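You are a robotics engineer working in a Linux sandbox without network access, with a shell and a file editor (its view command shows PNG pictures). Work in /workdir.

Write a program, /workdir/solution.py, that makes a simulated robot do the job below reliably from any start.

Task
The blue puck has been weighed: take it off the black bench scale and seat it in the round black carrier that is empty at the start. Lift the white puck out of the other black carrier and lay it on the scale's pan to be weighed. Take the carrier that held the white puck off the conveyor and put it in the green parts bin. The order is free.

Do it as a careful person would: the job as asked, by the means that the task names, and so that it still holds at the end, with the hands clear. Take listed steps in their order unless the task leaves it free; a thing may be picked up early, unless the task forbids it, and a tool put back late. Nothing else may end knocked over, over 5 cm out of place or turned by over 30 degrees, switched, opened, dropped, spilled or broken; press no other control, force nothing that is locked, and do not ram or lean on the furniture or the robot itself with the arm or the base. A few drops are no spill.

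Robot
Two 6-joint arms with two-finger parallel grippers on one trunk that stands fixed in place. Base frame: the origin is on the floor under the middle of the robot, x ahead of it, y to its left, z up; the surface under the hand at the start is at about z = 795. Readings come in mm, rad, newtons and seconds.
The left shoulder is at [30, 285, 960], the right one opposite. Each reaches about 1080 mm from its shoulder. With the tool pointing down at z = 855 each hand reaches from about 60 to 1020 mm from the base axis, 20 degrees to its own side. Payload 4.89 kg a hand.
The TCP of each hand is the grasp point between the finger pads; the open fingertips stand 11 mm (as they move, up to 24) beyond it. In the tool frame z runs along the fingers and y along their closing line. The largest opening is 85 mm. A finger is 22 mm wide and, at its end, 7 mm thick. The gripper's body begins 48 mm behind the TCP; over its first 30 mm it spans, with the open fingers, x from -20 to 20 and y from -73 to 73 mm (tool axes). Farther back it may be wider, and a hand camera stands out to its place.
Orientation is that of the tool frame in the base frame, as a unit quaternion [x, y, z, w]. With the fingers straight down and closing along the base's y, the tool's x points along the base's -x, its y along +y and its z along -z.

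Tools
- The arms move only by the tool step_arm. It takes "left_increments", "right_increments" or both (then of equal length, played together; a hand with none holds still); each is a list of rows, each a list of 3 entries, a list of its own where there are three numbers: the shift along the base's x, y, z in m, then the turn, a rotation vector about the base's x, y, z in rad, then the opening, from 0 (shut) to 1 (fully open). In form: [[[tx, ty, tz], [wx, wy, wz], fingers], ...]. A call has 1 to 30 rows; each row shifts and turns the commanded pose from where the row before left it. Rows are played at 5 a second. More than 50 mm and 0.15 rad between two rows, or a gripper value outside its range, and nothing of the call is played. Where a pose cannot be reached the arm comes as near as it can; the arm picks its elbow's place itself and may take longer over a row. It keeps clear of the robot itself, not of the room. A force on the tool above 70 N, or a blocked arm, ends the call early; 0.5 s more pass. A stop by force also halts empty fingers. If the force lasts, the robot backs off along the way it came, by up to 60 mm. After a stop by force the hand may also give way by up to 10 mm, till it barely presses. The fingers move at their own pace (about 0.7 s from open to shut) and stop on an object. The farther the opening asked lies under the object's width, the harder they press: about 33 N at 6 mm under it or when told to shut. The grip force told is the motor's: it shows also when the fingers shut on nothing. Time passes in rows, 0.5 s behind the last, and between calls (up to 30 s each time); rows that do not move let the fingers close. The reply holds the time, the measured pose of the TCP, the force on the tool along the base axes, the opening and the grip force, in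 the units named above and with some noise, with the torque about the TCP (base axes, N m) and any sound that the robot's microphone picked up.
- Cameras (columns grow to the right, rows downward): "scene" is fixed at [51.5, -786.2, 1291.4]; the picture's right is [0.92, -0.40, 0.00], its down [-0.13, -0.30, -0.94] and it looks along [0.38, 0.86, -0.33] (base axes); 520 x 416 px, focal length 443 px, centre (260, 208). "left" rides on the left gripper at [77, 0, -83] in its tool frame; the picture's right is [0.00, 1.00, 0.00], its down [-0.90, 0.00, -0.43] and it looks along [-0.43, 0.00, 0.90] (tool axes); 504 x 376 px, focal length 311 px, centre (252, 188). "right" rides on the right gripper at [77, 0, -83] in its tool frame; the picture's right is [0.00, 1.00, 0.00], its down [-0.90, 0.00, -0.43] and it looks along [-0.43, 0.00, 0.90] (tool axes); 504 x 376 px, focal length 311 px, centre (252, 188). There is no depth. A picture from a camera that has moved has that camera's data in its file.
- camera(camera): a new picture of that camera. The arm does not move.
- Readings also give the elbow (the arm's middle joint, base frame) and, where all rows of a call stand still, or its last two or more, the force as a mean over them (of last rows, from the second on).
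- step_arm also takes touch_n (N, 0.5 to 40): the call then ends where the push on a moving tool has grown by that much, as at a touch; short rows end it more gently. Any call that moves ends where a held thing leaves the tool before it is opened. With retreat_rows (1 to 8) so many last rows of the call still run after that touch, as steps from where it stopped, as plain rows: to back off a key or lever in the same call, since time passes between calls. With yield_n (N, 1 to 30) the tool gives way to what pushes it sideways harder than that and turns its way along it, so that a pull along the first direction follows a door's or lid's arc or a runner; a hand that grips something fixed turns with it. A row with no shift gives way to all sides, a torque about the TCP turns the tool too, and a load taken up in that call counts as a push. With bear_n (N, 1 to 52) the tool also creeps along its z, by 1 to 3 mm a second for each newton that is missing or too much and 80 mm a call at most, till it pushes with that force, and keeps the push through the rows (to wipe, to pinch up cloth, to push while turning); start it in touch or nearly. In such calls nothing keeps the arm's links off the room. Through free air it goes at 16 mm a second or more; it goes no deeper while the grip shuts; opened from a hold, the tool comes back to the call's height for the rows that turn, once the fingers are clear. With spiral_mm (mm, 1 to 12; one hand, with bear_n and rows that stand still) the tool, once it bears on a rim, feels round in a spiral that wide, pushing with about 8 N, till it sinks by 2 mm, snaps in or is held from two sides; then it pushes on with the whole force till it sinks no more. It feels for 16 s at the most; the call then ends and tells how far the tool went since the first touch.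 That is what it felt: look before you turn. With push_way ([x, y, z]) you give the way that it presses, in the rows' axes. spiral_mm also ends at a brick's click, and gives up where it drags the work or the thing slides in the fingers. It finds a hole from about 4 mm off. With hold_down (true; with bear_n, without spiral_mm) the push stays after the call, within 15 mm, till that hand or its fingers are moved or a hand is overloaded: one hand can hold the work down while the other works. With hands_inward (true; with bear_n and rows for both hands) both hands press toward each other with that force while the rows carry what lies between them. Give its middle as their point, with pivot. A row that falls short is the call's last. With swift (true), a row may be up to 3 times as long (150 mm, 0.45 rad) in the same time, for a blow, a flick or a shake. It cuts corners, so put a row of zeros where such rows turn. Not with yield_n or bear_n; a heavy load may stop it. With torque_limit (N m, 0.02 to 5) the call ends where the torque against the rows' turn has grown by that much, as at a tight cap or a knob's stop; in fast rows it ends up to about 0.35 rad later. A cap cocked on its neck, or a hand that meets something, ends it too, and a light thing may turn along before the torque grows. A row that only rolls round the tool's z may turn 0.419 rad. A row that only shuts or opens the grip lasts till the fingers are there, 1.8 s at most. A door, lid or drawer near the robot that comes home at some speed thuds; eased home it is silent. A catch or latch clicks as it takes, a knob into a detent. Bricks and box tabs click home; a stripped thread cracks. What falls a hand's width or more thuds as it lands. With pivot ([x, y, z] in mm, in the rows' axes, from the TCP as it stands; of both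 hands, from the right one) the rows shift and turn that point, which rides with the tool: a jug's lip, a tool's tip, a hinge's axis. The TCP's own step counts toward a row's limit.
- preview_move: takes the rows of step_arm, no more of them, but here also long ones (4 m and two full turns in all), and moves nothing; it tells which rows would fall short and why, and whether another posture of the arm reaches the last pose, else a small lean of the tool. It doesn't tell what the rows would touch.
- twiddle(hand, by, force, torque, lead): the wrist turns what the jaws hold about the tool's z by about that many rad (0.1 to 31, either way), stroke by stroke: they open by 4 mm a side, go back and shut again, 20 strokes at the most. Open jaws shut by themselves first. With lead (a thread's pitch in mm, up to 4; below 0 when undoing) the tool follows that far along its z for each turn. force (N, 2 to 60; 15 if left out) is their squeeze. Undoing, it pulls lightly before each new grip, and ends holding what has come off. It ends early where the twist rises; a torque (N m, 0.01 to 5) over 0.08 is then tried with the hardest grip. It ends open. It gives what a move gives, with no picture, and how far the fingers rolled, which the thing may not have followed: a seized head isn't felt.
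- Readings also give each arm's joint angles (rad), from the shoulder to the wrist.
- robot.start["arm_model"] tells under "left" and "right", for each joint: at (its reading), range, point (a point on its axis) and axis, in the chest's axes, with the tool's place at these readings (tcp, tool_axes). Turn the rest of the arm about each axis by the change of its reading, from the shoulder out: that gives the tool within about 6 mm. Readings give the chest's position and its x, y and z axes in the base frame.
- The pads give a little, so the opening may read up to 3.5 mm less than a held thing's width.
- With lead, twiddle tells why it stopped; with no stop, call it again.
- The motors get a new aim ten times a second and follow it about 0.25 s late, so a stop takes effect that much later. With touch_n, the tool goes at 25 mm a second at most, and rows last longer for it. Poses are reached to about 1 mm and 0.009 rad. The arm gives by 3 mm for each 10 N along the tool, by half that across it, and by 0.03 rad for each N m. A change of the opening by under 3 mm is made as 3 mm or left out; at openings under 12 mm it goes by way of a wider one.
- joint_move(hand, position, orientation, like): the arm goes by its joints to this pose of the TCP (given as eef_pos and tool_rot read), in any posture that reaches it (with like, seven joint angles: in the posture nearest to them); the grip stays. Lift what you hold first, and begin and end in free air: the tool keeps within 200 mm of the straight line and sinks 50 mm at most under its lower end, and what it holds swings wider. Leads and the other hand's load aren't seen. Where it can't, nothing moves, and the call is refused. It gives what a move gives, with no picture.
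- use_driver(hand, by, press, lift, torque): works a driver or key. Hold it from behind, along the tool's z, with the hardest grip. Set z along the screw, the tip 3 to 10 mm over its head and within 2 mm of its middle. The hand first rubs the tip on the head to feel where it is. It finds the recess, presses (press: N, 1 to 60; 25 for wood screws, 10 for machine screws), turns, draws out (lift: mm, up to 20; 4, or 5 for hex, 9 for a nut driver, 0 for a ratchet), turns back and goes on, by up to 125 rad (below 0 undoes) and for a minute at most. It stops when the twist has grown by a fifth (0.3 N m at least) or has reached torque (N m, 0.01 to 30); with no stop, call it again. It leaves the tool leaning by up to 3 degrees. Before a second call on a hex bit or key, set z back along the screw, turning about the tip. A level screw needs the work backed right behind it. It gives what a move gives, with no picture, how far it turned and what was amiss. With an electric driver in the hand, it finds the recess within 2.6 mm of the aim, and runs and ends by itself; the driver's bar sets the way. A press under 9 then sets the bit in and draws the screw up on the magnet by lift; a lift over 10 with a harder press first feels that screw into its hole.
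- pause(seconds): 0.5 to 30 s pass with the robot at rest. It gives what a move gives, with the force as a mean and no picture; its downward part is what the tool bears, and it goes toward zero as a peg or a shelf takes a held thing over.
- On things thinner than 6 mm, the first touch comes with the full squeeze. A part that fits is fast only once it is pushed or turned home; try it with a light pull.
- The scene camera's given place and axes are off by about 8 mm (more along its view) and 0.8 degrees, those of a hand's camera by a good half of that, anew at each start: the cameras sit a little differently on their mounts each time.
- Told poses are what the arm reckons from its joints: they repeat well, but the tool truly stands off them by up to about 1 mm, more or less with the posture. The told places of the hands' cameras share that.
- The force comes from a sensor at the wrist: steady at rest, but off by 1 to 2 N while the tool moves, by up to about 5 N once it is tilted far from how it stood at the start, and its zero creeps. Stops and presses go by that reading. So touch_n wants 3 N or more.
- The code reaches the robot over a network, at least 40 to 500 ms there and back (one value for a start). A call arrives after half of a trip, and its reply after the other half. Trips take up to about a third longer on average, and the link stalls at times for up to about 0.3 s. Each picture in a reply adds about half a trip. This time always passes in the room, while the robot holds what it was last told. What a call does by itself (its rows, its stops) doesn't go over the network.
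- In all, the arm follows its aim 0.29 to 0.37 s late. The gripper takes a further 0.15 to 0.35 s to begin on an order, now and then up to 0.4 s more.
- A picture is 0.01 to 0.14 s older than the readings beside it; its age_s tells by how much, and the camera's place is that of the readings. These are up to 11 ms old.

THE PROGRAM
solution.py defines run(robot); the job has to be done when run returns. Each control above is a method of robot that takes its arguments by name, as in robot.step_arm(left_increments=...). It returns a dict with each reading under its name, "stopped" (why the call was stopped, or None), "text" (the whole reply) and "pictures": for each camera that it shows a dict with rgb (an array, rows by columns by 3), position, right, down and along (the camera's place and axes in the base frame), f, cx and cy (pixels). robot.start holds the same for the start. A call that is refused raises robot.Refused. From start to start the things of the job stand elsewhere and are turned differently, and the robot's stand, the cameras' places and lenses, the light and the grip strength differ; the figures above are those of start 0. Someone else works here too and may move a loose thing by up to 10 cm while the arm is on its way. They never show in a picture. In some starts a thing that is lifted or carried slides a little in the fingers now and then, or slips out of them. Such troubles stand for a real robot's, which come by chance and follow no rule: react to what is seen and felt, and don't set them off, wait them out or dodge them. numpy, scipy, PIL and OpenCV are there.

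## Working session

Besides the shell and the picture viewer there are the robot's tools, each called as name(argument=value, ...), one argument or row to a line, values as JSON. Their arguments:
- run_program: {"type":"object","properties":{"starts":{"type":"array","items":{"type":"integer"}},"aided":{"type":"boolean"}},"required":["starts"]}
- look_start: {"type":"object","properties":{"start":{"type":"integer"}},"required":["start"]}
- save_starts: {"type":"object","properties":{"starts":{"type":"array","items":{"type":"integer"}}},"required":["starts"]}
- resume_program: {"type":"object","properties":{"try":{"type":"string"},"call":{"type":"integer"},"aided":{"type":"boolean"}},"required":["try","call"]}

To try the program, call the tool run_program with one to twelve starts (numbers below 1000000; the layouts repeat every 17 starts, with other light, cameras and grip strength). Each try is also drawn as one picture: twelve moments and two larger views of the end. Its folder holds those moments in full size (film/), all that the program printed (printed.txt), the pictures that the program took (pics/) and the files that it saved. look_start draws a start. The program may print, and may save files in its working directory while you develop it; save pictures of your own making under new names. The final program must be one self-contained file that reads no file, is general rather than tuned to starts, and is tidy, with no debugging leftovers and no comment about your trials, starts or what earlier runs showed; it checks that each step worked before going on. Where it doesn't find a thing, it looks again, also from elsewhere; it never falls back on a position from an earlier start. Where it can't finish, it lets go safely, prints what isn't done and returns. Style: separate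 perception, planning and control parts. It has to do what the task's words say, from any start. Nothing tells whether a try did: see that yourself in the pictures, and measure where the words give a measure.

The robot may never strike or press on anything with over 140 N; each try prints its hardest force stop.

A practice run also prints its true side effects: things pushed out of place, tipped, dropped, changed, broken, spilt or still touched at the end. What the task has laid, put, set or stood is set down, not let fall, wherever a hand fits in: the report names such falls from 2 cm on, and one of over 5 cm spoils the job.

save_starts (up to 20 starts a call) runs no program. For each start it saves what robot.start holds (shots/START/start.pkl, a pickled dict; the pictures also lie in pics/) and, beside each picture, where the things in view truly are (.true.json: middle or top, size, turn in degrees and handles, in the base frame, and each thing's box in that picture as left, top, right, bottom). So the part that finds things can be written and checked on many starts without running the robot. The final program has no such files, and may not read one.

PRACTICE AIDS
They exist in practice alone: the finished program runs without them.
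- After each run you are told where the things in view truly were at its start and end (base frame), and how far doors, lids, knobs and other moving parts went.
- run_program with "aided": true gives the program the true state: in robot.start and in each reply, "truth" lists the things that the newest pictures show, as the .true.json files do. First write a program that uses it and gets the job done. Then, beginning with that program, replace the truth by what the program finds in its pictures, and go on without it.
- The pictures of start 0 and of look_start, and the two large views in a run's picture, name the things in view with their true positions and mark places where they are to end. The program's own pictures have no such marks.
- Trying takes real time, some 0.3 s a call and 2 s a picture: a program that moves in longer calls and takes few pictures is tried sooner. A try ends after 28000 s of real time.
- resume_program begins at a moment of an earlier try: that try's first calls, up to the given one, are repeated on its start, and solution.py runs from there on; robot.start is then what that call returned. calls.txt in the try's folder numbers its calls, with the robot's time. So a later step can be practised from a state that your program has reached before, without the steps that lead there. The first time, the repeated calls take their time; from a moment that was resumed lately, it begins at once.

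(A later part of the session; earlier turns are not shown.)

```bash
cd /workdir && cat src/2_room.py src/3_planning.py
```

```text
# ---- What is known of the room --------------------------------------------------------

BLUE, WHITE, SEAT, SPARE = "blue puck", "white puck", "carrier on the table", "conveyor's carrier"
SCALE, BIN = "scale", "bin"
KINDS = {BLUE: BLUE_PUCK, WHITE: WHITE_PUCK, SEAT: CARRIER, SPARE: CARRIER}


class Room:
    """Where each thing was last seen: a Disc for pucks and carriers, a frame for scale and bin."""

    def __init__(self):
        self.things = {}
        self.fallen = set()      # names of discs that slipped and have not been set down since
        self.conveyor = None

    def place_of(self, name):
        thing = self.things[name]
        return thing.top if name in KINDS else thing.origin + UP * (60 if name == BIN else SCALE_HEIGHT)

    def spot(self, view, name):
        """Look for a thing in a picture and note it; returns whether it was found."""
        if name == SCALE:
            found = find_scale(view)
        elif name == BIN:
            found = find_bin(view, self.things.get(BIN))
        else:
            found = self.spot_disc(view, name)
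        if found is not None:
            self.things[name] = found
            if name == WHITE and self.conveyor is None:
                self.note_conveyor()
        return found is not None

    def spot_disc(self, view, name):
        """The disc, sought first where it was and then all over the picture; or None."""
        refit = fit_on_table if name == SEAT else fit_lying
        if name in self.things:
            disc = refit(view, self.things[name], slack=9)
            if is_convincing(view, disc, least_shown=0.3) and self.may_be(name, disc):
                return disc
        on_bench, on_belt = (TABLE_Z, TABLE_Z + 25), (BELT_Z, BELT_Z + 12)
        levels = [on_bench, on_belt] if name in (WHITE, SPARE) else [on_bench]
        discs = [disc for level in levels for disc in find_discs(view, KINDS[name], *level)
                 if self.may_be(name, disc)]
        if not discs and name in self.fallen and name != SPARE:
            discs = [disc for disc in find_standing(view, KINDS[name]) if self.may_be(name, disc)]
        return refit(view, max(discs, key=lambda disc: disc.support), slack=4) if discs else None

    def may_be(self, name, disc):
        """Whether the named thing could lie where this disc was seen."""
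        if name == SPARE and SEAT in self.things:
            if flat_distance(disc.centre, self.things[SEAT].centre) < CARRIER.radius:
                return False
        if self.conveyor is None:
            return name != WHITE or is_on_conveyor(disc)
        if any(Block(self.conveyor, ranges).distance(disc.top) < -5 for ranges in CONVEYOR_PARTS):
            return False
        depth = self.conveyor.to_inner(disc.centre)[0]
        return depth > -140 if is_on_conveyor(disc) else depth < -40

    def note_conveyor(self):
        """The white puck starts at the conveyor's stopping place, in its carrier."""
        x, y, _ = self.things[WHITE].centre
        self.conveyor = on_table(x, y, 0.0)
        self.things[SPARE] = Disc(CARRIER, np.array([x, y, BELT_Z + CARRIER.height / 2]), UP)

    def note_fall(self, name, disc):
        """Expect a disc that was dropped to lie on what was under it."""
        over_belt = self.conveyor is not None and self.conveyor.to_inner(disc.centre)[0] > -110
        z = (BELT_Z if over_belt else TABLE_Z) + disc.kind.height / 2
        self.things[name] = Disc(disc.kind, np.array([*disc.centre[:2], z]), UP)
        self.fallen.add(name)

    def note_push(self, name, shift):
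        """Expect a disc that was slid or tipped over by shift to lie flat on the table."""
        disc = self.things[name]
        centre = np.array([*(disc.centre + shift)[:2], TABLE_Z + disc.kind.height / 2])
        self.things[name] = Disc(disc.kind, centre, UP)

    def obstacles(self, without=()):
        blocks = [Block(on_table(0, 0, 0), ((-2000, 2000), (-2000, 2000), (-100, 0)))]
        if self.conveyor is not None:
            blocks += [Block(self.conveyor, ranges) for ranges in CONVEYOR_PARTS]
        return blocks + self.loose_things(without)

    def loose_things(self, without=()):
        things = [self.things[name] for name in KINDS if name in self.things and name not in without]
        if BIN in self.things:
            things += [Block(self.things[BIN], slab) for slab in bin_slabs()]
        if SCALE in self.things:
            x, y = SCALE_LENGTH / 2, SCALE_WIDTH / 2
            things.append(Block(self.things[SCALE], ((-x, x), (-y, y), (0, SCALE_HEIGHT))))
        return things

    def depth_under_conveyor(self, points):
        """How far the points reach in under the conveyor; below zero if they stay short of it."""
        if self.conveyor is None:
            return -np.inf
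        depths = self.conveyor.to_inner(points)[:, 0] - FRAME_FRONT
        return np.max(depths, where=points[:, 2] < BELT_Z - 45, initial=-np.inf)

    def overhang(self, place):
        """How far a place at the belt's height lies out beyond the part of it that surely bears."""
        if self.conveyor is None or place[2] < BELT_Z:
            return 0.0
        return max(0.0, BELT_FRONT - self.conveyor.to_inner(place)[0])

    def table_places(self):
        return self.conveyor.to_outer(box_corners(*(np.arange(*span, 25) for span in TABLE_AREA), [0]))

    def pan_middle(self):
        return self.things[SCALE].to_outer([PAN_OFFSET, 0, SCALE_HEIGHT])

    def lies_on_pan(self, puck):
        offset = (puck.centre - self.pan_middle()) @ self.things[SCALE].axes
        return (abs(offset[:2]).max() < PAN_HALF_WIDTH - puck.kind.radius - 8 and puck.tilt < 0.08
                and abs(offset[2] - puck.kind.height / 2) < 6)

    def lies_in_bin(self, disc):
        inner = self.things[BIN].to_inner(disc.centre)
        return bool(np.all(abs(inner[:2]) < [BIN_LENGTH / 2, BIN_WIDTH / 2]) and inner[2] < BIN_FRONT_HEIGHT)


def is_on_conveyor(disc):
    return disc.lowest > BELT_Z - 45


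def is_seated(view, puck, carrier):
    """Whether the puck lies in the carrier's recess; caught on the rim it is off centre and juts up."""
    puck = fit_disc(view, puck, slack=3, tilt_slack=0.05, sunk=RECESS_DEPTH)
    view.hide_disc(puck)
    carrier = fit_on_table(view, carrier, slack=4)
    jut = puck.corners[:, 2].max() - (carrier.top[2] - RECESS_DEPTH + puck.kind.height)
    return carrier.support > 0.6 and flat_distance(puck.centre, carrier.centre) + jut < 4.5


# ======================================================================================
# Planning
# ======================================================================================

HOVER = 34.0             # height over a grasp or a setting place from which the last look is taken
ROUTE_MARGIN, END_MARGIN = 20.0, 5.0
FINGERTIP_RISE = 6.5     # fingertips end this far above a puck's foot, clear of a carrier's rim
PINCH_OPENING, PINCH_RADIUS, RIM_WIDTH = 25.0, 44.0, 12.0
AMPLE_ROOM = 110.0       # around a disc's middle, for any grasp
LONGEST_DRAG, TOPPLING_DRAG = 70.0, 50.0
OVERTURN_LENGTH = 130.0  # how far on a carrier comes to lie when it is turned over
YAWS = np.radians(np.arange(-135, 136, 15))
LEANS = np.radians([0, 12, 22, 32, 42, -15, -30, -45])
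OUTLINE_SPACING = BIN_WALL - 2.5
WRIST_OUTLINE = np.vstack([box_edges(*link, OUTLINE_SPACING) for link in WRIST_LINKS])


def tool_axes(yaw, lean=0.0):
    """Fingers down and closing level; they lean toward the heading yaw, the camera is behind."""
    return turn(UP * yaw) @ turn([0, -lean, 0]) @ np.diag([-1.0, 1.0, -1.0])


def tool_yaw(pose):
    return float(np.arctan2(-pose.axes[0, 1], pose.axes[1, 1]))


def sweep(start, goal, step=np.inf, turn_step=np.inf, least_count=1):
    """Poses along the straight way to the goal; the wrist does not turn through its far side."""
    yaws = tool_yaw(start), tool_yaw(goal)
    first, last = (turn(-UP * yaw) @ pose.axes for yaw, pose in zip(yaws, (start, goal)))
    tipping, shift = turn_vector(last @ first.T), goal.origin - start.origin
    angle = np.hypot(yaws[1] - yaws[0], np.linalg.norm(tipping))
    count = int(np.ceil(max(np.linalg.norm(shift) / step, angle / turn_step, least_count)))
    return [Pose(start.origin + share * shift,
                 turn(UP * np.interp(share, (0, 1), yaws)) @ turn(share * tipping) @ first)
            for share in np.arange(1, count + 1) / count]


def lift_off(pose):
    return [pose.shifted((HOVER + 10) * UP)]


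@lru_cache(maxsize=None)
def hand_points(opening):
    """Points that outline the hand, in the tool frame; all but the pads are made a little larger."""
    half, tip = opening / 2, fingertip_reach(opening)
    knuckle = max(66, half + 35)
    boxes = [((-22, 22), (-knuckle, knuckle), (-85, -45)),       # knuckles
             ((-40, 40), (-40, 40), (-142, -78)),                # body
             ((-50, 50), (-50, 50), (-200, -138)),               # wrist
             ((40, 97), (-17, 17), (-116, -78)),                 # camera
             ((-59, -35), (-24, 24), (-122, -79))]               # connector
    finger = [(PAD_HALF_WIDTH, PAD_THICKNESS, (tip - 15, tip)),
              (12, 15, (tip - 35, tip - 13)),
              (18, 32, (-45, tip - 37))]
    boxes += [((-x, x), (side * half, side * (half + thickness)), zs)
              for side in (-1, 1) for x, thickness, zs in finger]
    return np.vstack([box_edges(*box, OUTLINE_SPACING) for box in boxes])


def body_points(opening, load=None):
    """The hand's points together with those of the disc that it holds."""
    hand = hand_points(round(opening))
    return hand if load is None else np.vstack([hand, load.corners])


def wrist_points(pose, side):
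    """Points that outline the links between hand and forearm, which hang low when the hand leans."""
    origin = pose.advanced(-WRIST_BACK).origin
    reach = origin[:2] - np.multiply(ARM_AXIS, (1, side))
    outward = heading(bearing(reach) + side * np.arccos(max(-1, -WRIST_INSET / np.linalg.norm(reach))))
    backward = side * unit(np.cross(outward, pose.axes[:, 2]))
    axes = np.column_stack([backward, outward, np.cross(backward, outward)])
    return Pose(origin, axes).to_outer(WRIST_OUTLINE)


def clearances(poses, body, obstacles):
    """For each pose and obstacle, the least distance between the body and the obstacle."""
    points = np.array([pose.to_outer(body) for pose in poses])
    return np.column_stack([obstacle.distance(points).min(axis=1) for obstacle in obstacles])


def rank_poses(options, body, obstacles):
    """Of (pose, cost) options, the poses that touch nothing; cheap and roomy ones first."""
    if not options:
        return []
    poses, costs = zip(*options)
    gaps = clearances(poses, body, obstacles)
    costs = np.array(costs) + np.sum(np.clip(1 - gaps / 12, 0, None) ** 2, axis=1) * 4
    return [poses[i] for i in np.argsort(costs, kind="stable") if gaps[i].min() > -1.0]


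class Terrain:
    """A floor plan of how high the obstacles stand, as they are and widened by the route margins."""
    CELL, CORNER, SIZE = 2.5, np.array([-400.0, -1200.0]), 960

    def __init__(self, obstacles):
        plan = np.zeros((self.SIZE, self.SIZE), np.float32)
        for corners in sorted((thing.corners for thing in obstacles), key=lambda points: points[:, 2].max()):
            cv2.fillConvexPoly(plan, cv2.convexHull(self.cells(corners)), corners[:, 2].max())
        sizes = [2 * round(margin / self.CELL) + 1 for margin in (0, END_MARGIN, ROUTE_MARGIN)]
        self.plans = np.array([cv2.dilate(plan, cv2.getStructuringElement(cv2.MORPH_ELLIPSE, (size, size)))
                               for size in sizes])

    def cells(self, points):
        return np.round((points[..., :2] - self.CORNER) / self.CELL).astype(np.int32)

    def height(self, points, plan=0):
        cells = np.clip(self.cells(points), 0, self.SIZE - 1)
        return self.plans[plan, cells[..., 1], cells[..., 0]]

    def covers(self, points):
        return bool(np.any(self.height(points) > points[:, 2] + 1))

    def safe_heights(self, places, poses, outline):
        """For rows of places, the lowest heights at which an arm passes, outlined as at the poses.

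        Close to the first and the last pose it may pass nearer to things, since it has to be there.
        """
        offsets = np.array([outline(pose) - pose.origin for pose in poses], np.float32)
        from_ends = [np.linalg.norm((places - poses[i].origin)[..., :2], axis=-1) for i in (0, -1)]
        plans = np.where(np.minimum(*from_ends) < 30, 1, 2)
        ground = self.height(places[..., None, :] + offsets, plans[..., None])
        return np.max(ground - offsets[..., 2], axis=-1) + ROUTE_MARGIN


def plan_route(start, goal, outline, terrain):
    """Waypoints for an empty hand that rise no higher than the things on the way demand."""
    poses = [start, *sweep(start, goal, 15, 0.15)]
    z = terrain.safe_heights(np.array([pose.origin for pose in poses]), poses, outline).max()
    z = max(z, min(start.origin[2], goal.origin[2]))
    return [pose.at_height(z) for pose in (start, goal) if pose.origin[2] < z] + [goal]


def plan_carries(start, goal, outline, load, terrain, loose_things):
    """A few routes for a held disc, with one bend and as low as may be; the safest first.

    A route is the safer the less far the disc would fall from it, above all near other things.
    """
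    leg, steps = 20, np.arange(-210, 211, 30)
    poses = [start, *sweep(start, goal, least_count=2 * leg)]
    bends = poses[leg].origin + np.vstack([np.zeros(3), box_corners(steps, steps, [0])])
    places = np.hstack([np.linspace(start.origin, bends, leg, endpoint=False, axis=1),
                        np.linspace(bends, goal.origin, leg + 1, axis=1)])
    rises = np.ceil((terrain.safe_heights(places, poses, outline) - goal.origin[2] - 3) / 6) * 6
    rises[:, -1] = np.maximum(rises[:, -1], 0)
    rises[:, 0] = np.maximum(rises[:, 0], min(start.origin[2] - goal.origin[2], 0))
    rises = np.minimum(np.maximum.accumulate(rises, 1), np.maximum.accumulate(rises[:, ::-1], 1)[:, ::-1])
    routes = np.repeat(places, 2, axis=1)
    routes[:, 1:-1, 2] = goal.origin[2] + np.repeat(np.maximum(rises[:, :-1], rises[:, 1:]), 2, axis=1)

    centres = (routes[:, :-1] + routes[:, 1:]) / 2 + poses[leg].axes @ load.centre
    falls = centres[..., 2] - load.kind.height / 2 - terrain.height(centres)
    gaps = np.min([thing.distance(centres * [1, 1, 0] + UP * TABLE_Z) for thing in loose_things], axis=0)
    risks = 25 + falls + 10 * np.clip(1 - gaps / 60, 0, 1) * np.maximum(falls - 30, 0)
    costs = np.sum(risks * np.linalg.norm(np.diff(routes, axis=1), axis=-1), axis=1)

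    def corners(route):
        at_step = abs(np.diff(route[:, 2])) > 0.5
        return [Pose(route[i], poses[i // 2].axes) for i in range(1, len(route) - 1)
                if at_step[i - 1] or at_step[i] or i == 2 * leg] + [goal]

    return [corners(route) for route in routes[[*np.argsort(costs)[:2], 0]]]


def look_pose(target, distance, mount, axes):
    """The tool pose that shows the target in the upper part of the picture, clear of the fingers."""
    return Pose(target - axes @ mount.to_outer(distance * unit(np.array([0, -0.19, 1]))), axes)


def look_poses(target, distance, mount, slanting):
    """(pose, cost) options for looking at the target, from above or slanting in under something."""
    leans = [25, 12] if slanting else [0, 12, 25, -15]
    turns = product(np.radians([0, 45, -45, 90, -90]), np.radians(leans))
    return [(look_pose(target, distance, mount, tool_axes(*angles)), order)
            for order, angles in enumerate(turns)]


def side_poses(target, side, mount):
    """Poses that show the target from the left (side 1) or the right (-1), out of the other arm's way."""
    return [look_pose(target, distance, mount, tool_axes(-side * yaw, lean))
            for distance, yaw, lean in product((600, 520), (1.57, 1.1), (0.5, 0.35))]


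def puck_grasps(puck):
    """(pose, cost) options for taking a puck across its diameter.

    One that stands on its rim is taken at a slant, so that the opposite slant lays it flat.
    """
    ways = product([puck.normal], YAWS, LEANS)
    if puck.stands:
        ways = [(face, bearing(-face), -np.pi / 4) for face in (puck.normal, -puck.normal)]
    options = []
    for face, yaw, lean in ways:
        frame = Pose(puck.centre - face * puck.kind.height / 2, turn_between(UP, face))
        axes = tool_axes(yaw, lean)
        tip = heading(yaw) * 5 * np.tan(lean) + UP * (FINGERTIP_RISE + 10 * abs(np.sin(lean)))
        tcp = tip - axes[:, 2] * fingertip_reach(2 * puck.kind.radius)
        options.append((frame @ Pose(tcp, axes), abs(yaw) + 0.8 * abs(lean)))
    return options


def rim_pinches(carrier):
    """(pose, cost) options for taking a carrier by its rim, one fingertip on the recess floor."""
    frame = Pose(carrier.top - carrier.normal * RECESS_DEPTH, turn_between(UP, carrier.normal))
    options = []
    for yaw, lean, side in product(YAWS, LEANS, (1, -1)):
        axes = tool_axes(yaw, lean)
        tip = side * PINCH_RADIUS * axes[:, 1] + 9 * (UP * abs(np.sin(lean)) - heading(yaw) * np.sin(lean))
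        tcp = tip - axes[:, 2] * fingertip_reach(PINCH_OPENING)
        options.append((frame @ Pose(tcp, axes), 0.2 * abs(yaw) + 0.5 * side * axes[0, 1] + 5 * abs(lean)))
    return options


@dataclass(frozen=True)
class Grip:
    """A way of holding a disc."""
    grasps: Callable         # where the fingers may come down
    opening: float           # of the fingers before and after the hold
    width: float             # of the part between them
    probe: float = 0.0       # how much deeper they feel for the floor under them


ACROSS = Grip(puck_grasps, FULL_OPENING, 2 * BLUE_PUCK.radius)
BY_RIM = Grip(rim_pinches, PINCH_OPENING, RIM_WIDTH, probe=4.0)


def setting_pose(load, foot, yaw, tipping=(0.0, 0.0)):
    """The tool pose at which the held disc rests over foot, level but for the tipping."""
    axes = turn(UP * yaw) @ turn([*tipping, 0]) @ turn_between(tool_axes(0) @ load.normal, UP) @ tool_axes(0)
    held = load.carried_by(Pose(np.zeros(3), axes))
    return Pose(foot - [held.centre[0], held.centre[1], held.lowest], axes)


def level_settings(load, foot, present_yaw):
    """(pose, cost) options for setting the held disc down level."""
    return [(setting_pose(load, foot, yaw), abs(yaw - present_yaw) + 0.5 * abs(yaw))
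            for yaw in (present_yaw, *YAWS)]


def bin_settings(load, bin_frame, present_yaw):
    """(pose, cost) options in the bin; tipping the far edge down lifts the camera over the wall."""
    yaws = (bin_frame.yaw + np.arange(4) * np.pi / 2 + np.pi) % (2 * np.pi) - np.pi
    ahead, leftward = unit((tool_axes(0) @ load.centre)[:2])
    options = []
    for yaw, along, pitch, roll in product(yaws[abs(yaws) < YAWS[-1] + 0.1], (-30, -15, 0, 15, 30),
                                           np.radians([9, 13, 17]), np.radians([0, 4, 8])):
        foot = bin_frame.to_outer([along, 0, BIN_FLOOR]) + (4 + 4 * ahead) * heading(yaw)
        pose = setting_pose(load, foot, yaw, (-leftward * pitch, ahead * pitch + roll))
        options.append((pose, 0.1 * abs(yaw - present_yaw) + 0.1 * abs(yaw) + 3 * pitch + 4 * roll))
    return options


def room_around(places, obstacles):
    """How far places on the table, which is the first obstacle, lie from what is beside or over them."""
    return np.min([obstacle.distance(places + UP * height)
                   for obstacle, height in product(obstacles[1:], (10, 120))], axis=0)


def table_settings(load, present, places, obstacles):
    """(pose, cost) options for putting the held disc aside at one of these places on the table."""
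    room = room_around(places, obstacles)
    return [(setting_pose(load, foot, 0.0), flat_distance(foot, present.origin) / 100)
            for foot in places[room > min(load.kind.radius + 25, room.max() - 1)]]


def slides_freely(disc, places, obstacles):
    """For each place on the table, whether the disc gets there in a straight line."""
    foot = np.array([*disc.centre[:2], TABLE_Z])
    room = room_around(np.linspace(foot, places, 20, axis=1), obstacles)
    return np.all(room > np.minimum(room[:, :1] - 1, disc.kind.radius + 4), axis=1) & disc.is_on_table


def way_out(disc, places, obstacles):
    """A short shift that slides a disc along the table toward a much roomier one of the places, or None."""
    foot = np.array([*disc.centre[:2], TABLE_Z])
    here, *there = np.minimum(room_around(np.vstack([foot, places]), obstacles), AMPLE_ROOM)
    free = slides_freely(disc, places, obstacles) & (there > here + 20)
    if not free.any():
        return None
    costs = np.linalg.norm(places - foot, axis=1) - 2 * np.array(there)
    shift = places[free][np.argmin(costs[free])] - foot
    return unit(shift) * min(np.linalg.norm(shift), LONGEST_DRAG)


def way_down(disc, obstacles):
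    """The shift of a standing disc's crest that topples it to its roomier side."""
    foot = np.array([*disc.centre[:2], TABLE_Z])
    shifts = np.outer([1, -1], TOPPLING_DRAG * heading(bearing(disc.normal)))
    return shifts[np.argmax(room_around(foot + shifts, obstacles))]


def top_touches(disc, shift):
    """(pose, cost) options for resting the shut fingertips on a disc in order to slide it by shift."""
    top, span = disc.top, disc.kind.radius
    if disc.stands:
        top, span = max(disc.corners, key=lambda point: point[2]), PAD_THICKNESS
    options = []
    for yaw, lean, share in product(YAWS, LEANS, (0.3, 0.5, 0.7)):
        axes = tool_axes(yaw, lean)
        lowest_corner = axes @ [PAD_HALF_WIDTH * np.sign(lean), 0, fingertip_reach(0)]
        tcp = top + share * span * unit(shift) - lowest_corner
        options.append((Pose(tcp, axes), abs(yaw) + abs(lean) + share))
    return options


def overturning_touches(carrier, places, obstacles):
    """(pose, cost) options for turning over a carrier that lies upside down, toward one of the places.

    It is wider than the open jaws: one fingertip lies against its wall, the other rests on its top.
    """
    options, slant = [], 0.08
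    for yaw, side in product(YAWS, (1, -1)) if carrier.tilt < 0.05 else ():
        way = side * heading(yaw + np.pi / 2)
        landing = np.array([[*carrier.centre[:2], TABLE_Z]]) + OVERTURN_LENGTH * way
        if np.linalg.norm(places - landing, axis=1).min() < 25 and slides_freely(carrier, landing, obstacles):
            wall = carrier.top - (CARRIER.radius + 0.5) * way - slant * FULL_OPENING * UP
            for lean in LEANS[:3]:
                axes = turn(slant * np.cross(way, UP)) @ tool_axes(yaw, lean)
                corner = fingertip(-side, FULL_OPENING) + [PAD_HALF_WIDTH * np.sign(lean), 0, 0]
                options.append((Pose(wall - axes @ corner, axes), abs(yaw) + 5 * lean))
    return options


class Overturn:
    """The way of the hand that turns a carrier over its far edge, from one of those touches.

    The hand first rolls up with the carrier. Then the closing fingers stand it steep enough for
    its foot not to slide, and the fingertip on its wall draws it over the top.
    """
    ROLL, LAST_TILT, LAST_OPENING = np.radians(60), np.radians(100), 23.0

    def __init__(self, touch):
        side = -np.sign(touch.axes[2, 1])
        self.way = heading(bearing(-side * touch.axes[:, 1]))
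        across, tip = np.cross(UP, self.way), touch.to_outer(fingertip(side, FULL_OPENING))
        foot = np.array([*tip[:2], TABLE_Z]) + 2 * CARRIER.radius * self.way

        def pose_at(tilt, opening):
            axes = turn(min(tilt, self.ROLL) * across) @ touch.axes
            return Pose(foot + turn(tilt * across) @ (tip - foot) - axes @ fingertip(side, opening), axes)

        self.rolling = [pose_at(tilt, FULL_OPENING) for tilt in np.linspace(0, self.ROLL, 19)]
        self.openings = np.geomspace(FULL_OPENING, self.LAST_OPENING, 23)
        self.closing = list(map(pose_at, np.linspace(self.ROLL, self.LAST_TILT, 23), self.openings))
        self.end = self.closing[-1].shifted(TOPPLING_DRAG * self.way)

    @property
    def waypoints(self):
        return [*self.rolling[3::3], *self.closing[11::11], self.end, self.end.advanced(-HOVER)]

    def is_clear(self, obstacles):
        stages = (self.waypoints[:7], FULL_OPENING), (self.waypoints[7:], self.LAST_OPENING + 12)
        return all(clearances(poses, body_points(opening), obstacles).min() > -1 for poses, opening in stages)
```

```bash
cd /workdir && cat src/4_control.py
```

```text
# ======================================================================================
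# Control
# ======================================================================================

FREE_STEP, CARRY_STEP, DRAG_STEP, FEEL_STEP = 45.0, 30.0, 7.0, 3.0      # mm a row
TOUCH_FORCE, DRAG_FORCE, PIN_FORCE = 4.0, 11.0, 42.0                    # N


class Setback(Exception):
    """Something did not go as planned; the step may be tried again."""


class Blocked(Setback):
    """The fingers met something before they got down to the grasp."""


class Slipped(Setback):
    """The held thing has left the fingers."""


def rows_along(poses, openings):
    """The rows from each pose to the next, with the opening or openings to be asked at the poses."""
    openings = np.broadcast_to(openings, len(poses)) / FULL_OPENING
    return [[((b.origin - a.origin) / 1000).tolist(), turn_vector(b.axes @ a.axes.T).tolist(), float(opening)]
            for a, b, opening in zip(poses, poses[1:], openings[1:])]


class Arm:
    """One arm, with its gripper and camera. load is the held disc, in the tool frame."""

    def __init__(self, robot, name):
        self.robot, self.name = robot, name
        self.side = 1 if name == "left" else -1
        self.load, self.load_name, self.load_width, self.grip = None, None, 0.0, None
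        self.opening_asked = FULL_OPENING
        self.take_readings(robot.start)
        picture = robot.start["pictures"][name]
        self.mount = self.told_mount = self.pose.inverse() @ camera_pose(picture)
        self.calibration_views = [View(picture, self.pose, self.told_mount, self.opening)]

    def take_readings(self, reply):
        """Note pose and opening, and check that the load is still held; returns why the call stopped."""
        self.pose = Pose(np.array(reply[f"{self.name}_eef_pos"], float),
                         Rotation.from_quat(reply[f"{self.name}_tool_rot"]).as_matrix())
        self.opening = float(reply[f"{self.name}_opening"])
        stopped = reply["stopped"] or ""
        if self.load is not None and ("left the tool" in stopped or self.opening < self.load_width - 5):
            raise Slipped(f"the {self.load_name} slipped out of the fingers")
        return stopped

    def body(self):
        return body_points(self.opening, self.load)

    def outline(self, pose):
        """Points of the hand, its load and the wrist in the base frame, were the tool at this pose."""
        return np.vstack([pose.to_outer(self.body()), wrist_points(pose, self.side)])

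    def rows(self, waypoints, step, turn_step):
        """Rows that lead through the waypoints, each at most step long and turning by turn_step."""
        poses = [self.pose]
        for waypoint in waypoints:
            poses += sweep(poses[-1], waypoint, step, turn_step)
        return rows_along(poses, self.opening_asked)

    def reaches(self, waypoints):
        try:
            reply = self.robot.preview_move(**{f"{self.name}_increments": self.rows(waypoints, 150, 0.6)})
        except self.robot.Refused:
            return False
        return "every row is in reach" in reply["text"]

    def play(self, rows, **options):
        """Play rows and return why they were stopped, if they were."""
        for first in range(0, len(rows), 30):
            try:
                reply = self.robot.step_arm(**{f"{self.name}_increments": rows[first:first + 30]}, **options)
            except self.robot.Refused as refusal:
                raise Setback(f"a move was refused: {refusal}") from refusal
            stopped = self.take_readings(reply)
            if stopped:
                break
        return stopped

    def move(self, *waypoints, step=None):
        step = step or (FREE_STEP if self.load is None else CARRY_STEP)
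        stopped = self.play(self.rows(waypoints, step, 0.12))
        if stopped or np.linalg.norm(self.pose.origin - waypoints[-1].origin) > 15:
            raise Setback(f"the {self.name} hand did not arrive: {stopped or 'out of reach'}")

    def feel(self, goal, step=FEEL_STEP):
        """Move slowly toward the goal until something is touched; returns whether it was."""
        return bool(self.play(self.rows([goal], step, 0.05), touch_n=TOUCH_FORCE))

    def bear_down(self, rows, force):
        """Play rows while the tool keeps pressing down; returns why they were stopped, if they were."""
        return self.play(rows, bear_n=force, push_way=(-UP).tolist())

    def set_opening(self, opening):
        self.opening_asked = min(opening, FULL_OPENING)
        self.play(self.rows([self.pose], FREE_STEP, 0.12))

    def take(self, name, disc, grip, grasp):
        """Come down to the grasp, shut the fingers, and check that they hold what they should."""
        self.move(grasp.advanced(-HOVER))
        self.feel(grasp.advanced(grip.probe))
        if grasp.to_inner(self.pose.origin)[2] < -2.5:
            raise Blocked(f"the fingers met something on their way down to the {name}")
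        if grip.probe:
            self.move(self.pose.shifted(0.5 * UP))
        self.set_opening(0.0)
        if abs(self.opening - grip.width) > 4.5:
            raise Setback(f"the fingers missed the {name}")
        held = disc.carried_by(self.pose.inverse())
        self.load, self.load_name = replace(held, normal=-np.sign(held.normal[2]) * held.normal), name
        self.load_width, self.grip = self.opening, grip

    def rest_on(self, touch):
        """Bring the fingertips down on what lies at this pose."""
        self.move(touch.advanced(-HOVER))
        if not self.feel(touch.advanced(9)):
            raise Setback("the fingertips found nothing to rest on")
        if touch.to_inner(self.pose.origin)[2] < -9:
            raise Setback("the fingertips met something on their way down")

    def drag(self, shift):
        """Slide what the fingertips rest on by shift, and lift off."""
        self.bear_down(self.rows([self.pose] * 3 + [self.pose.shifted(shift)], DRAG_STEP, 0.05), DRAG_FORCE)
        self.move(self.pose.advanced(-HOVER), step=DRAG_STEP)

    def overturn(self, turning):
        """Turn over the carrier that the fingers rest on; pinned down, it bears their squeeze."""
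        first, last = turning.rolling[0], turning.rolling[-1]
        self.opening_asked = squeeze = FULL_OPENING - 5
        rows = rows_along([first] * 6, FULL_OPENING) + rows_along([first] * 6 + turning.rolling, squeeze)
        if self.bear_down(rows, PIN_FORCE) or self.pose.origin[2] < last.origin[2] - 10:
            self.set_opening(FULL_OPENING)
            raise Setback("the carrier did not rise with the fingers")
        self.bear_down(rows_along([last] * 6, squeeze)
                       + rows_along(turning.closing, np.minimum(turning.openings, squeeze)), DRAG_FORCE)
        self.opening_asked = min(self.opening + 4, FULL_OPENING)
        self.drag(TOPPLING_DRAG * turning.way)

    def let_go(self, opening):
        """Open the fingers; returns the disc that they held, in the base frame."""
        disc, self.load = self.load.carried_by(self.pose), None
        self.set_opening(opening)
        return disc

    def look(self):
        """A new view, taken at rest. The first ones calibrate the camera; a held disc is measured anew."""
        self.take_readings(self.robot.pause(seconds=0.5))
        picture = self.robot.camera(camera=self.name)["pictures"][self.name]
        if len(self.calibration_views) < 3 and self.opening > FULL_OPENING - 1:
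            views = self.calibration_views
            views.append(View(picture, self.pose, self.told_mount, self.opening))
            self.mount = calibrate_mount(views[-1], np.mean([view.brightness for view in views], axis=0))
        view = View(picture, self.pose, self.mount, self.opening)
        if self.load is not None:
            held = fit_held(view, self.load.carried_by(self.pose))
            if held is not None:
                self.load = held.carried_by(self.pose.inverse())
            view.hide_disc(self.load.carried_by(self.pose))
        return view
```

```bash
cd /workdir && cat src/5_job.py
```

```text
# ======================================================================================
# The job
# ======================================================================================

ROUNDS, ATTEMPTS, APPROACHES, DRAGS = 3, 8, 5, 3
SEAT_NUDGES = [np.zeros(3)] * 3 + [2.2 * heading(angle) for angle in np.radians([0, 120, 240, 60, 180, 300])]
FAR_LOOK, BELT_LOOK = 480.0, 380.0
CLOSE_LOOK = {BLUE: 170.0, WHITE: 290.0, SEAT: 250.0, SPARE: 290.0, SCALE: 380.0, BIN: 430.0}
GRIPS = {BLUE: ACROSS, WHITE: ACROSS, SPARE: BY_RIM}
BENCH_PLACES = [np.array([x, y, TABLE_Z]) for x, y in
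                [(420, -220), (400, 270), (620, 50), (280, -350), (620, -400), (620, 400), (280, 50),
                 (300, 480), (450, -620)]]
BELT_PLACES = [np.array([x, y, BELT_Z]) for x, y in [(830, 160), (830, -120), (830, 420)]]


class Impasse(Setback):
    """A setback after which the same step would fail in the same way."""


class Job:
    """Ties perception, planning and control together; one arm works while the other is parked."""

    def __init__(self, robot):
        self.robot = robot
        self.left, self.right = Arm(robot, "left"), Arm(robot, "right")
        self.room = Room()
        self.parked = set()
        self.spare_is_upside_down = False
        self.picks = 0

    # ---- Getting about ----------------------------------------------------------------

    def other(self, arm):
        return self.right if arm is self.left else self.left

    def arms_for(self, name, place):
        """Both arms, first the one that suits this thing at this place."""
        boundary = 130 if name in (BLUE, SEAT) else -200
        return (self.left, self.right) if place[1] > boundary else (self.right, self.left)

    def travel(self, arm, poses, back=0.0, rise=0.0, onward=lift_off):
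        """Go to the first pose from which the hand can also go its way onward; returns it, or None.

        The hand stops short of it: by back along the fingers, and by rise above.
        """
        depth = self.room.depth_under_conveyor(arm.pose.to_outer(arm.body()))
        if depth > 0:
            arm.move(arm.pose.shifted(-depth * heading(0)), step=15)
        without = [] if arm.load is None else [arm.load_name]
        terrain = Terrain(self.room.obstacles(without))

        def wrist_is_clear(pose):
            return not any(terrain.covers(wrist_points(step, arm.side)) for step in (pose, *onward(pose)))

        for pose in islice(filter(wrist_is_clear, poses), 16):
            goal = pose.advanced(-back).shifted(rise * UP)
            if terrain.covers(arm.outline(goal)):
                continue
            if arm.load is None:
                routes = [plan_route(arm.pose, goal, arm.outline, terrain)]
            else:
                loose_things = self.room.loose_things(without)
                routes = plan_carries(arm.pose, goal, arm.outline, arm.load, terrain, loose_things)
            for route in routes:
                if arm.reaches([*route, pose, *onward(pose)]):
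                    self.parked.discard(arm)
                    arm.move(*route)
                    return pose
        return None

    def use(self, arm):
        """The arm, once the other one has made way."""
        self.park(self.other(arm))
        return arm

    def park(self, arm):
        """Take the arm to its own side, with its camera on the scale."""
        if arm not in self.parked and SCALE in self.room.things:
            if self.travel(arm, side_poses(self.room.place_of(SCALE), arm.side, arm.mount)) is None:
                raise Impasse(f"the {arm.name} hand cannot make way")
            self.parked.add(arm)

    # ---- Looking ----------------------------------------------------------------------

    def look_at(self, name, target, distance):
        """A view of the place where a thing may be, or None if no hand gets there."""
        slanting = self.room.depth_under_conveyor(target[None]) > -20
        for arm in self.arms_for(name, target):
            poses = rank_poses(look_poses(target, distance, arm.mount, slanting), body_points(FULL_OPENING),
                               self.room.obstacles())
            if self.travel(self.use(arm), poses) is not None:
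                if arm.opening_asked < FULL_OPENING:
                    arm.set_opening(FULL_OPENING)
                return arm.look()
        return None

    def locate(self, name):
        """Find a thing, first where it is expected; returns a close view of it."""
        room, close = self.room, CLOSE_LOOK[name]
        places = BENCH_PLACES + (BELT_PLACES if name in (WHITE, SPARE) else [])
        looks = []
        if name in room.things:
            expected = room.place_of(name)
            places = sorted(places, key=lambda place: np.linalg.norm(place - expected))
            looks = [(expected, close), (expected, FAR_LOOK)]
        elif name == WHITE:
            places = BELT_PLACES
        looks += [(place, FAR_LOOK if place[2] < BELT_Z else BELT_LOOK) for place in places]
        for target, distance in looks:
            for _ in range(3):
                view = self.look_at(name, target, distance)
                if view is None or not room.spot(view, name):
                    break
                if distance == close and flat_distance(room.place_of(name), target) < 45:
                    return view
                target, distance = room.place_of(name), close
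        raise Impasse(f"the {name} is nowhere to be seen")

    def watch_scale(self, arm):
        """Let a parked arm find the scale, from elsewhere if need be; returns whether it did."""
        others = iter(side_poses(self.room.place_of(SCALE), arm.side, arm.mount)[1:])
        while not self.room.spot(arm.look(), SCALE):
            if self.travel(arm, others) is None:
                return False
        return True

    def survey(self):
        """Get to know where everything stands, from afar where that is enough."""
        for place, names in zip(BENCH_PLACES, [(BLUE, SEAT, SCALE), (BIN,)]):
            view = self.look_at(names[0], place, FAR_LOOK)
            for name in names if view else ():
                self.room.spot(view, name)
        for name in (SCALE, BIN, WHITE, SEAT):
            if name == BIN or name not in self.room.things:
                self.locate(name)

    # ---- Picking up and setting down --------------------------------------------------

    def hover_over(self, name, poses, opening, onward=lift_off):
        """Bring a hand with this opening over one of the poses at a disc; returns arm and pose, or None."""
        disc = self.room.things[name]
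        for arm in self.arms_for(name, disc.centre) if poses else ():
            if arm.opening_asked != opening:
                arm.set_opening(opening)
            pose = self.travel(self.use(arm), poses, back=HOVER, onward=onward)
            if pose is not None:
                return arm, pose
        return None

    def hover_to_pick(self, name):
        grip = GRIPS[name]
        options = [(pose, cost + self.room.overhang(pose.origin) / 10)
                   for pose, cost in grip.grasps(self.room.things[name])]
        grasps = rank_poses(options, body_points(grip.opening), self.room.obstacles(without=[name]))
        return self.hover_over(name, grasps, grip.opening)

    def hover_to_overturn(self, name):
        obstacles = self.room.obstacles(without=[name])
        options = overturning_touches(self.room.things[name], self.room.table_places(), obstacles)
        touches = [touch for touch in rank_poses(options, body_points(FULL_OPENING), obstacles)
                   if Overturn(touch).is_clear(obstacles)]
        return self.hover_over(name, touches, FULL_OPENING, onward=lambda touch: Overturn(touch).waypoints)

    def draw_out(self, name):
        """Topple a disc that stands, or slide one that lies into the open; returns whether that was tried."""
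        disc, obstacles = self.room.things[name], self.room.obstacles(without=[name])
        places = self.room.table_places()
        shift = way_down(disc, obstacles) if disc.stands else way_out(disc, places, obstacles)
        if shift is None:
            return False

        def onward(touch):
            return sweep(touch, touch.shifted(shift - disc.kind.height * UP), 20)

        touches = [touch for touch in rank_poses(top_touches(disc, shift), body_points(0), obstacles)
                   if clearances(sweep(touch, touch.shifted(shift), 20), body_points(0), obstacles).min() > -1]
        hovering = self.hover_over(name, touches, 0.0, onward)
        if hovering is None:
            return False
        arm, touch = hovering
        arm.rest_on(touch)
        arm.drag(shift)
        self.room.note_push(name, shift)
        self.locate(name)
        return True

    def approach(self, name, hover):
        """Hover over a disc until two looks agree on its place, making room first if need be.

        Returns the arm and the pose to which it is to come down.
        """
        confirmed, drags = False, iter(range(DRAGS, -1, -1))
        for _ in range(APPROACHES):
            while (hovering := hover(name)) is None:
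                if not (next(drags) and self.draw_out(name)):
                    raise Impasse(f"no hand can get at the {name}")
            (arm, pose), expected = hovering, self.room.things[name]
            if self.room.spot(arm.look(), name) or confirmed:
                if self.room.things[name].is_near(expected):
                    return arm, pose.shifted(self.room.things[name].centre - expected.centre)
            else:
                self.locate(name)
                confirmed = self.room.things[name].is_near(expected)
        raise Setback(f"the {name} does not stay where it was seen")

    def pick(self, name):
        """Take a disc up; returns the arm that holds it."""
        arm, grasp = self.approach(name, self.hover_to_pick)
        self.picks += 1
        arm.take(name, self.room.things[name], GRIPS[name], grasp)
        arm.move(arm.pose.shifted(ROUTE_MARGIN * UP), step=10)
        return arm

    def pick_spare(self):
        """Take the carrier up. If the fingers find no recess, it is turned over before the next try."""
        if self.spare_is_upside_down:
            self.spare_is_upside_down = False
            self.turn_over(SPARE)
        try:
            return self.pick(SPARE)
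        except Blocked:
            self.spare_is_upside_down = self.room.things[SPARE].is_on_table
            raise

    def turn_over(self, name):
        if self.room.things[name].stands:
            self.draw_out(name)
            return
        arm, touch = self.approach(name, self.hover_to_overturn)
        turning = Overturn(touch)
        arm.rest_on(touch)
        arm.overturn(turning)
        self.room.note_push(name, OVERTURN_LENGTH * turning.way)
        self.locate(name)

    def hover_to_set(self, arm, options, height):
        """Bring the held disc over the best of these setting poses; returns that pose."""
        obstacles = self.room.obstacles(without=[arm.load_name] + [SEAT] * (arm.load_name == BLUE))
        body = np.vstack([arm.body(), body_points(arm.grip.opening)])
        ranked = rank_poses([(pose.shifted(2 * UP), cost) for pose, cost in options], body, obstacles)
        pose = self.travel(arm, [pose.shifted(-2 * UP) for pose in ranked], rise=height)
        if pose is None:
            raise Setback(f"there is no room to set the {arm.load_name} down")
        return pose

    def set_down(self, arm, pose):
        """Lower the held disc until it rests at about this pose, and let go.

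        A carrier, held off its middle, may turn in the fingers before it pushes back.
        """
        yields = arm.load.kind is CARRIER
        touched = arm.feel(pose.shifted((-4 if yields else -9) * UP), step=5)
        if not (touched or yields) or arm.pose.origin[2] > pose.origin[2] + 15:
            raise Setback(f"the {arm.load_name} did not come to rest where it should")
        self.release(arm)

    def release(self, arm):
        """Let go of a disc that rests, and draw the fingers clear of it."""
        name = arm.load_name
        self.room.things[name] = arm.let_go(arm.grip.opening)
        self.room.fallen.discard(name)
        arm.move(arm.pose.shifted(HOVER * UP), step=15)

    def put_aside(self, arm):
        """Set the held disc down on a free part of the table, or else on what is under it."""
        try:
            obstacles = self.room.obstacles(without=[arm.load_name])
            options = table_settings(arm.load, arm.pose, self.room.table_places(), obstacles)
            self.set_down(arm, self.hover_to_set(arm, options, ROUTE_MARGIN))
        except Slipped:
            raise
        except Setback:
            arm.feel(arm.pose.shifted((TABLE_Z - 9 - arm.load.carried_by(arm.pose).lowest) * UP), step=5)
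            self.release(arm)

    def recover(self, setback):
        """After a setback, leave both hands empty."""
        print(f"Setback: {setback}.")
        for arm in (self.left, self.right):
            try:
                if arm.load is not None and not isinstance(setback, Slipped):
                    self.put_aside(arm)
                elif arm.load is not None:
                    self.room.note_fall(arm.load_name, arm.let_go(arm.load_width + 9))
                    self.robot.pause(seconds=1.0)
                elif arm not in self.parked:
                    if arm.opening_asked == 0:
                        arm.set_opening(arm.opening + 14)
                    arm.move(arm.pose.shifted(ROUTE_MARGIN * UP))
            except Slipped as slip:
                self.recover(slip)
            except Setback as trouble:
                print(f"Setback: {trouble}.")

    # ---- The three steps, each with its check -----------------------------------------

    def blue_is_seated(self):
        self.locate(SEAT)
        view = self.locate(BLUE)
        puck, seat = self.room.things[BLUE], self.room.things[SEAT]
        return (flat_distance(puck.centre, seat.centre) < 20 and is_seated(view, puck, seat)
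                and BLUE not in self.room.fallen)

    def seat_blue(self):
        room = self.room
        arm = self.pick(BLUE)
        for nudge in SEAT_NUDGES:
            expected = room.things[SEAT]
            options = level_settings(arm.load, expected.top - RECESS_DEPTH * UP, tool_yaw(arm.pose))
            self.hover_to_set(arm, options, HOVER)
            if not room.spot(arm.look(), SEAT):
                raise Setback(f"the {SEAT} is not where it was")
            if room.things[SEAT].is_near(expected) and self.lower_into_seat(arm, nudge):
                return self.release(arm)
        raise Setback(f"the {BLUE} does not go into the carrier")

    def lower_into_seat(self, arm, nudge):
        """Lower the puck until it touches; returns whether it got down to the floor of the recess."""
        floor = np.array([*self.room.things[SEAT].centre[:2], TABLE_Z + CARRIER.height - RECESS_DEPTH])
        seated = setting_pose(arm.load, floor + nudge, tool_yaw(arm.pose))
        over_rim = seated.shifted((RECESS_DEPTH + 4) * UP)
        if not arm.feel(over_rim, step=5) and flat_distance(arm.pose.origin, over_rim.origin) > 0.3:
            arm.move(over_rim)
        return arm.feel(seated.shifted(-5 * UP)) and arm.pose.origin[2] < seated.origin[2] + 2.2

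    def white_is_on_pan(self):
        self.locate(WHITE)
        if WHITE in self.room.fallen or is_on_conveyor(self.room.things[WHITE]):
            return False
        self.locate(SCALE)
        return self.room.lies_on_pan(self.room.things[WHITE])

    def lay_white(self):
        room = self.room
        if BLUE in room.things and flat_distance(room.things[BLUE].centre, room.pan_middle()) < 100:
            raise Impasse("the pan is not free")
        arm = self.pick(WHITE)
        for _ in range(APPROACHES):
            expected = room.pan_middle()
            options = level_settings(arm.load, expected, tool_yaw(arm.pose))
            pose = self.hover_to_set(arm, options, ROUTE_MARGIN)
            if not self.watch_scale(self.other(arm)):
                raise Setback(f"the {SCALE} is not where it was")
            if flat_distance(room.pan_middle(), expected) < 14:
                arm.look()
                return self.set_down(arm, setting_pose(arm.load, expected, tool_yaw(pose)))
        raise Setback(f"the {SCALE} does not stay where it was seen")

    def spare_is_in_bin(self):
        try:
            self.locate(SPARE)
        except Impasse:
            if shows_black_in_bin(self.locate(BIN), self.room.things[BIN]):
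                return True
            raise
        if is_on_conveyor(self.room.things[SPARE]):
            return False
        self.locate(BIN)
        return self.room.lies_in_bin(self.room.things[SPARE])

    def bin_spare(self):
        room = self.room
        arm = self.pick_spare()
        for _ in range(APPROACHES):
            expected, load = room.things[BIN], arm.load
            options = bin_settings(load, expected, tool_yaw(arm.pose))
            pose = self.hover_to_set(arm, options, BIN_HEIGHT + ROUTE_MARGIN)
            if not room.spot(arm.look(), BIN):
                raise Setback(f"the {BIN} is not where it was")
            ends = [[BIN_LENGTH / 2, 0, 0], [-BIN_LENGTH / 2, 0, 0]]
            shift = abs(room.things[BIN].to_outer(ends) - expected.to_outer(ends)).max()
            if shift < 6 and arm.load.is_near(load):
                return self.set_down(arm, pose)
        raise Setback(f"the {BIN} does not stay where it was seen")

    # ---- The whole --------------------------------------------------------------------

    def see_through(self, check, act):
        """Act until the check holds; returns whether it does."""
        for attempt in range(ATTEMPTS + 1):
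            try:
                if check():
                    return True
                if attempt < ATTEMPTS:
                    act()
            except Setback as setback:
                self.recover(setback)
                if isinstance(setback, Impasse):
                    break
        return False

    def work(self):
        """Do the steps, then go over them again until a round needs no work. Returns what is undone."""
        steps = {"seating the blue puck in the carrier": (self.blue_is_seated, self.seat_blue),
                 "laying the white puck on the scale's pan": (self.white_is_on_pan, self.lay_white),
                 "putting the conveyor's carrier in the bin": (self.spare_is_in_bin, self.bin_spare)}
        undone = list(steps)
        try:
            self.survey()
            for _ in range(ROUNDS):
                picks = self.picks
                undone = [title for title, step in steps.items() if not self.see_through(*step)]
                if self.picks == picks:
                    break
            for arm in (self.left, self.right):
                self.park(arm)
        except Setback as setback:
            self.recover(setback)
        return undone


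def run(robot):
    undone = Job(robot).work()
    print("Not done: " + "; ".join(undone) + "." if undone else "All three steps are done.")
```

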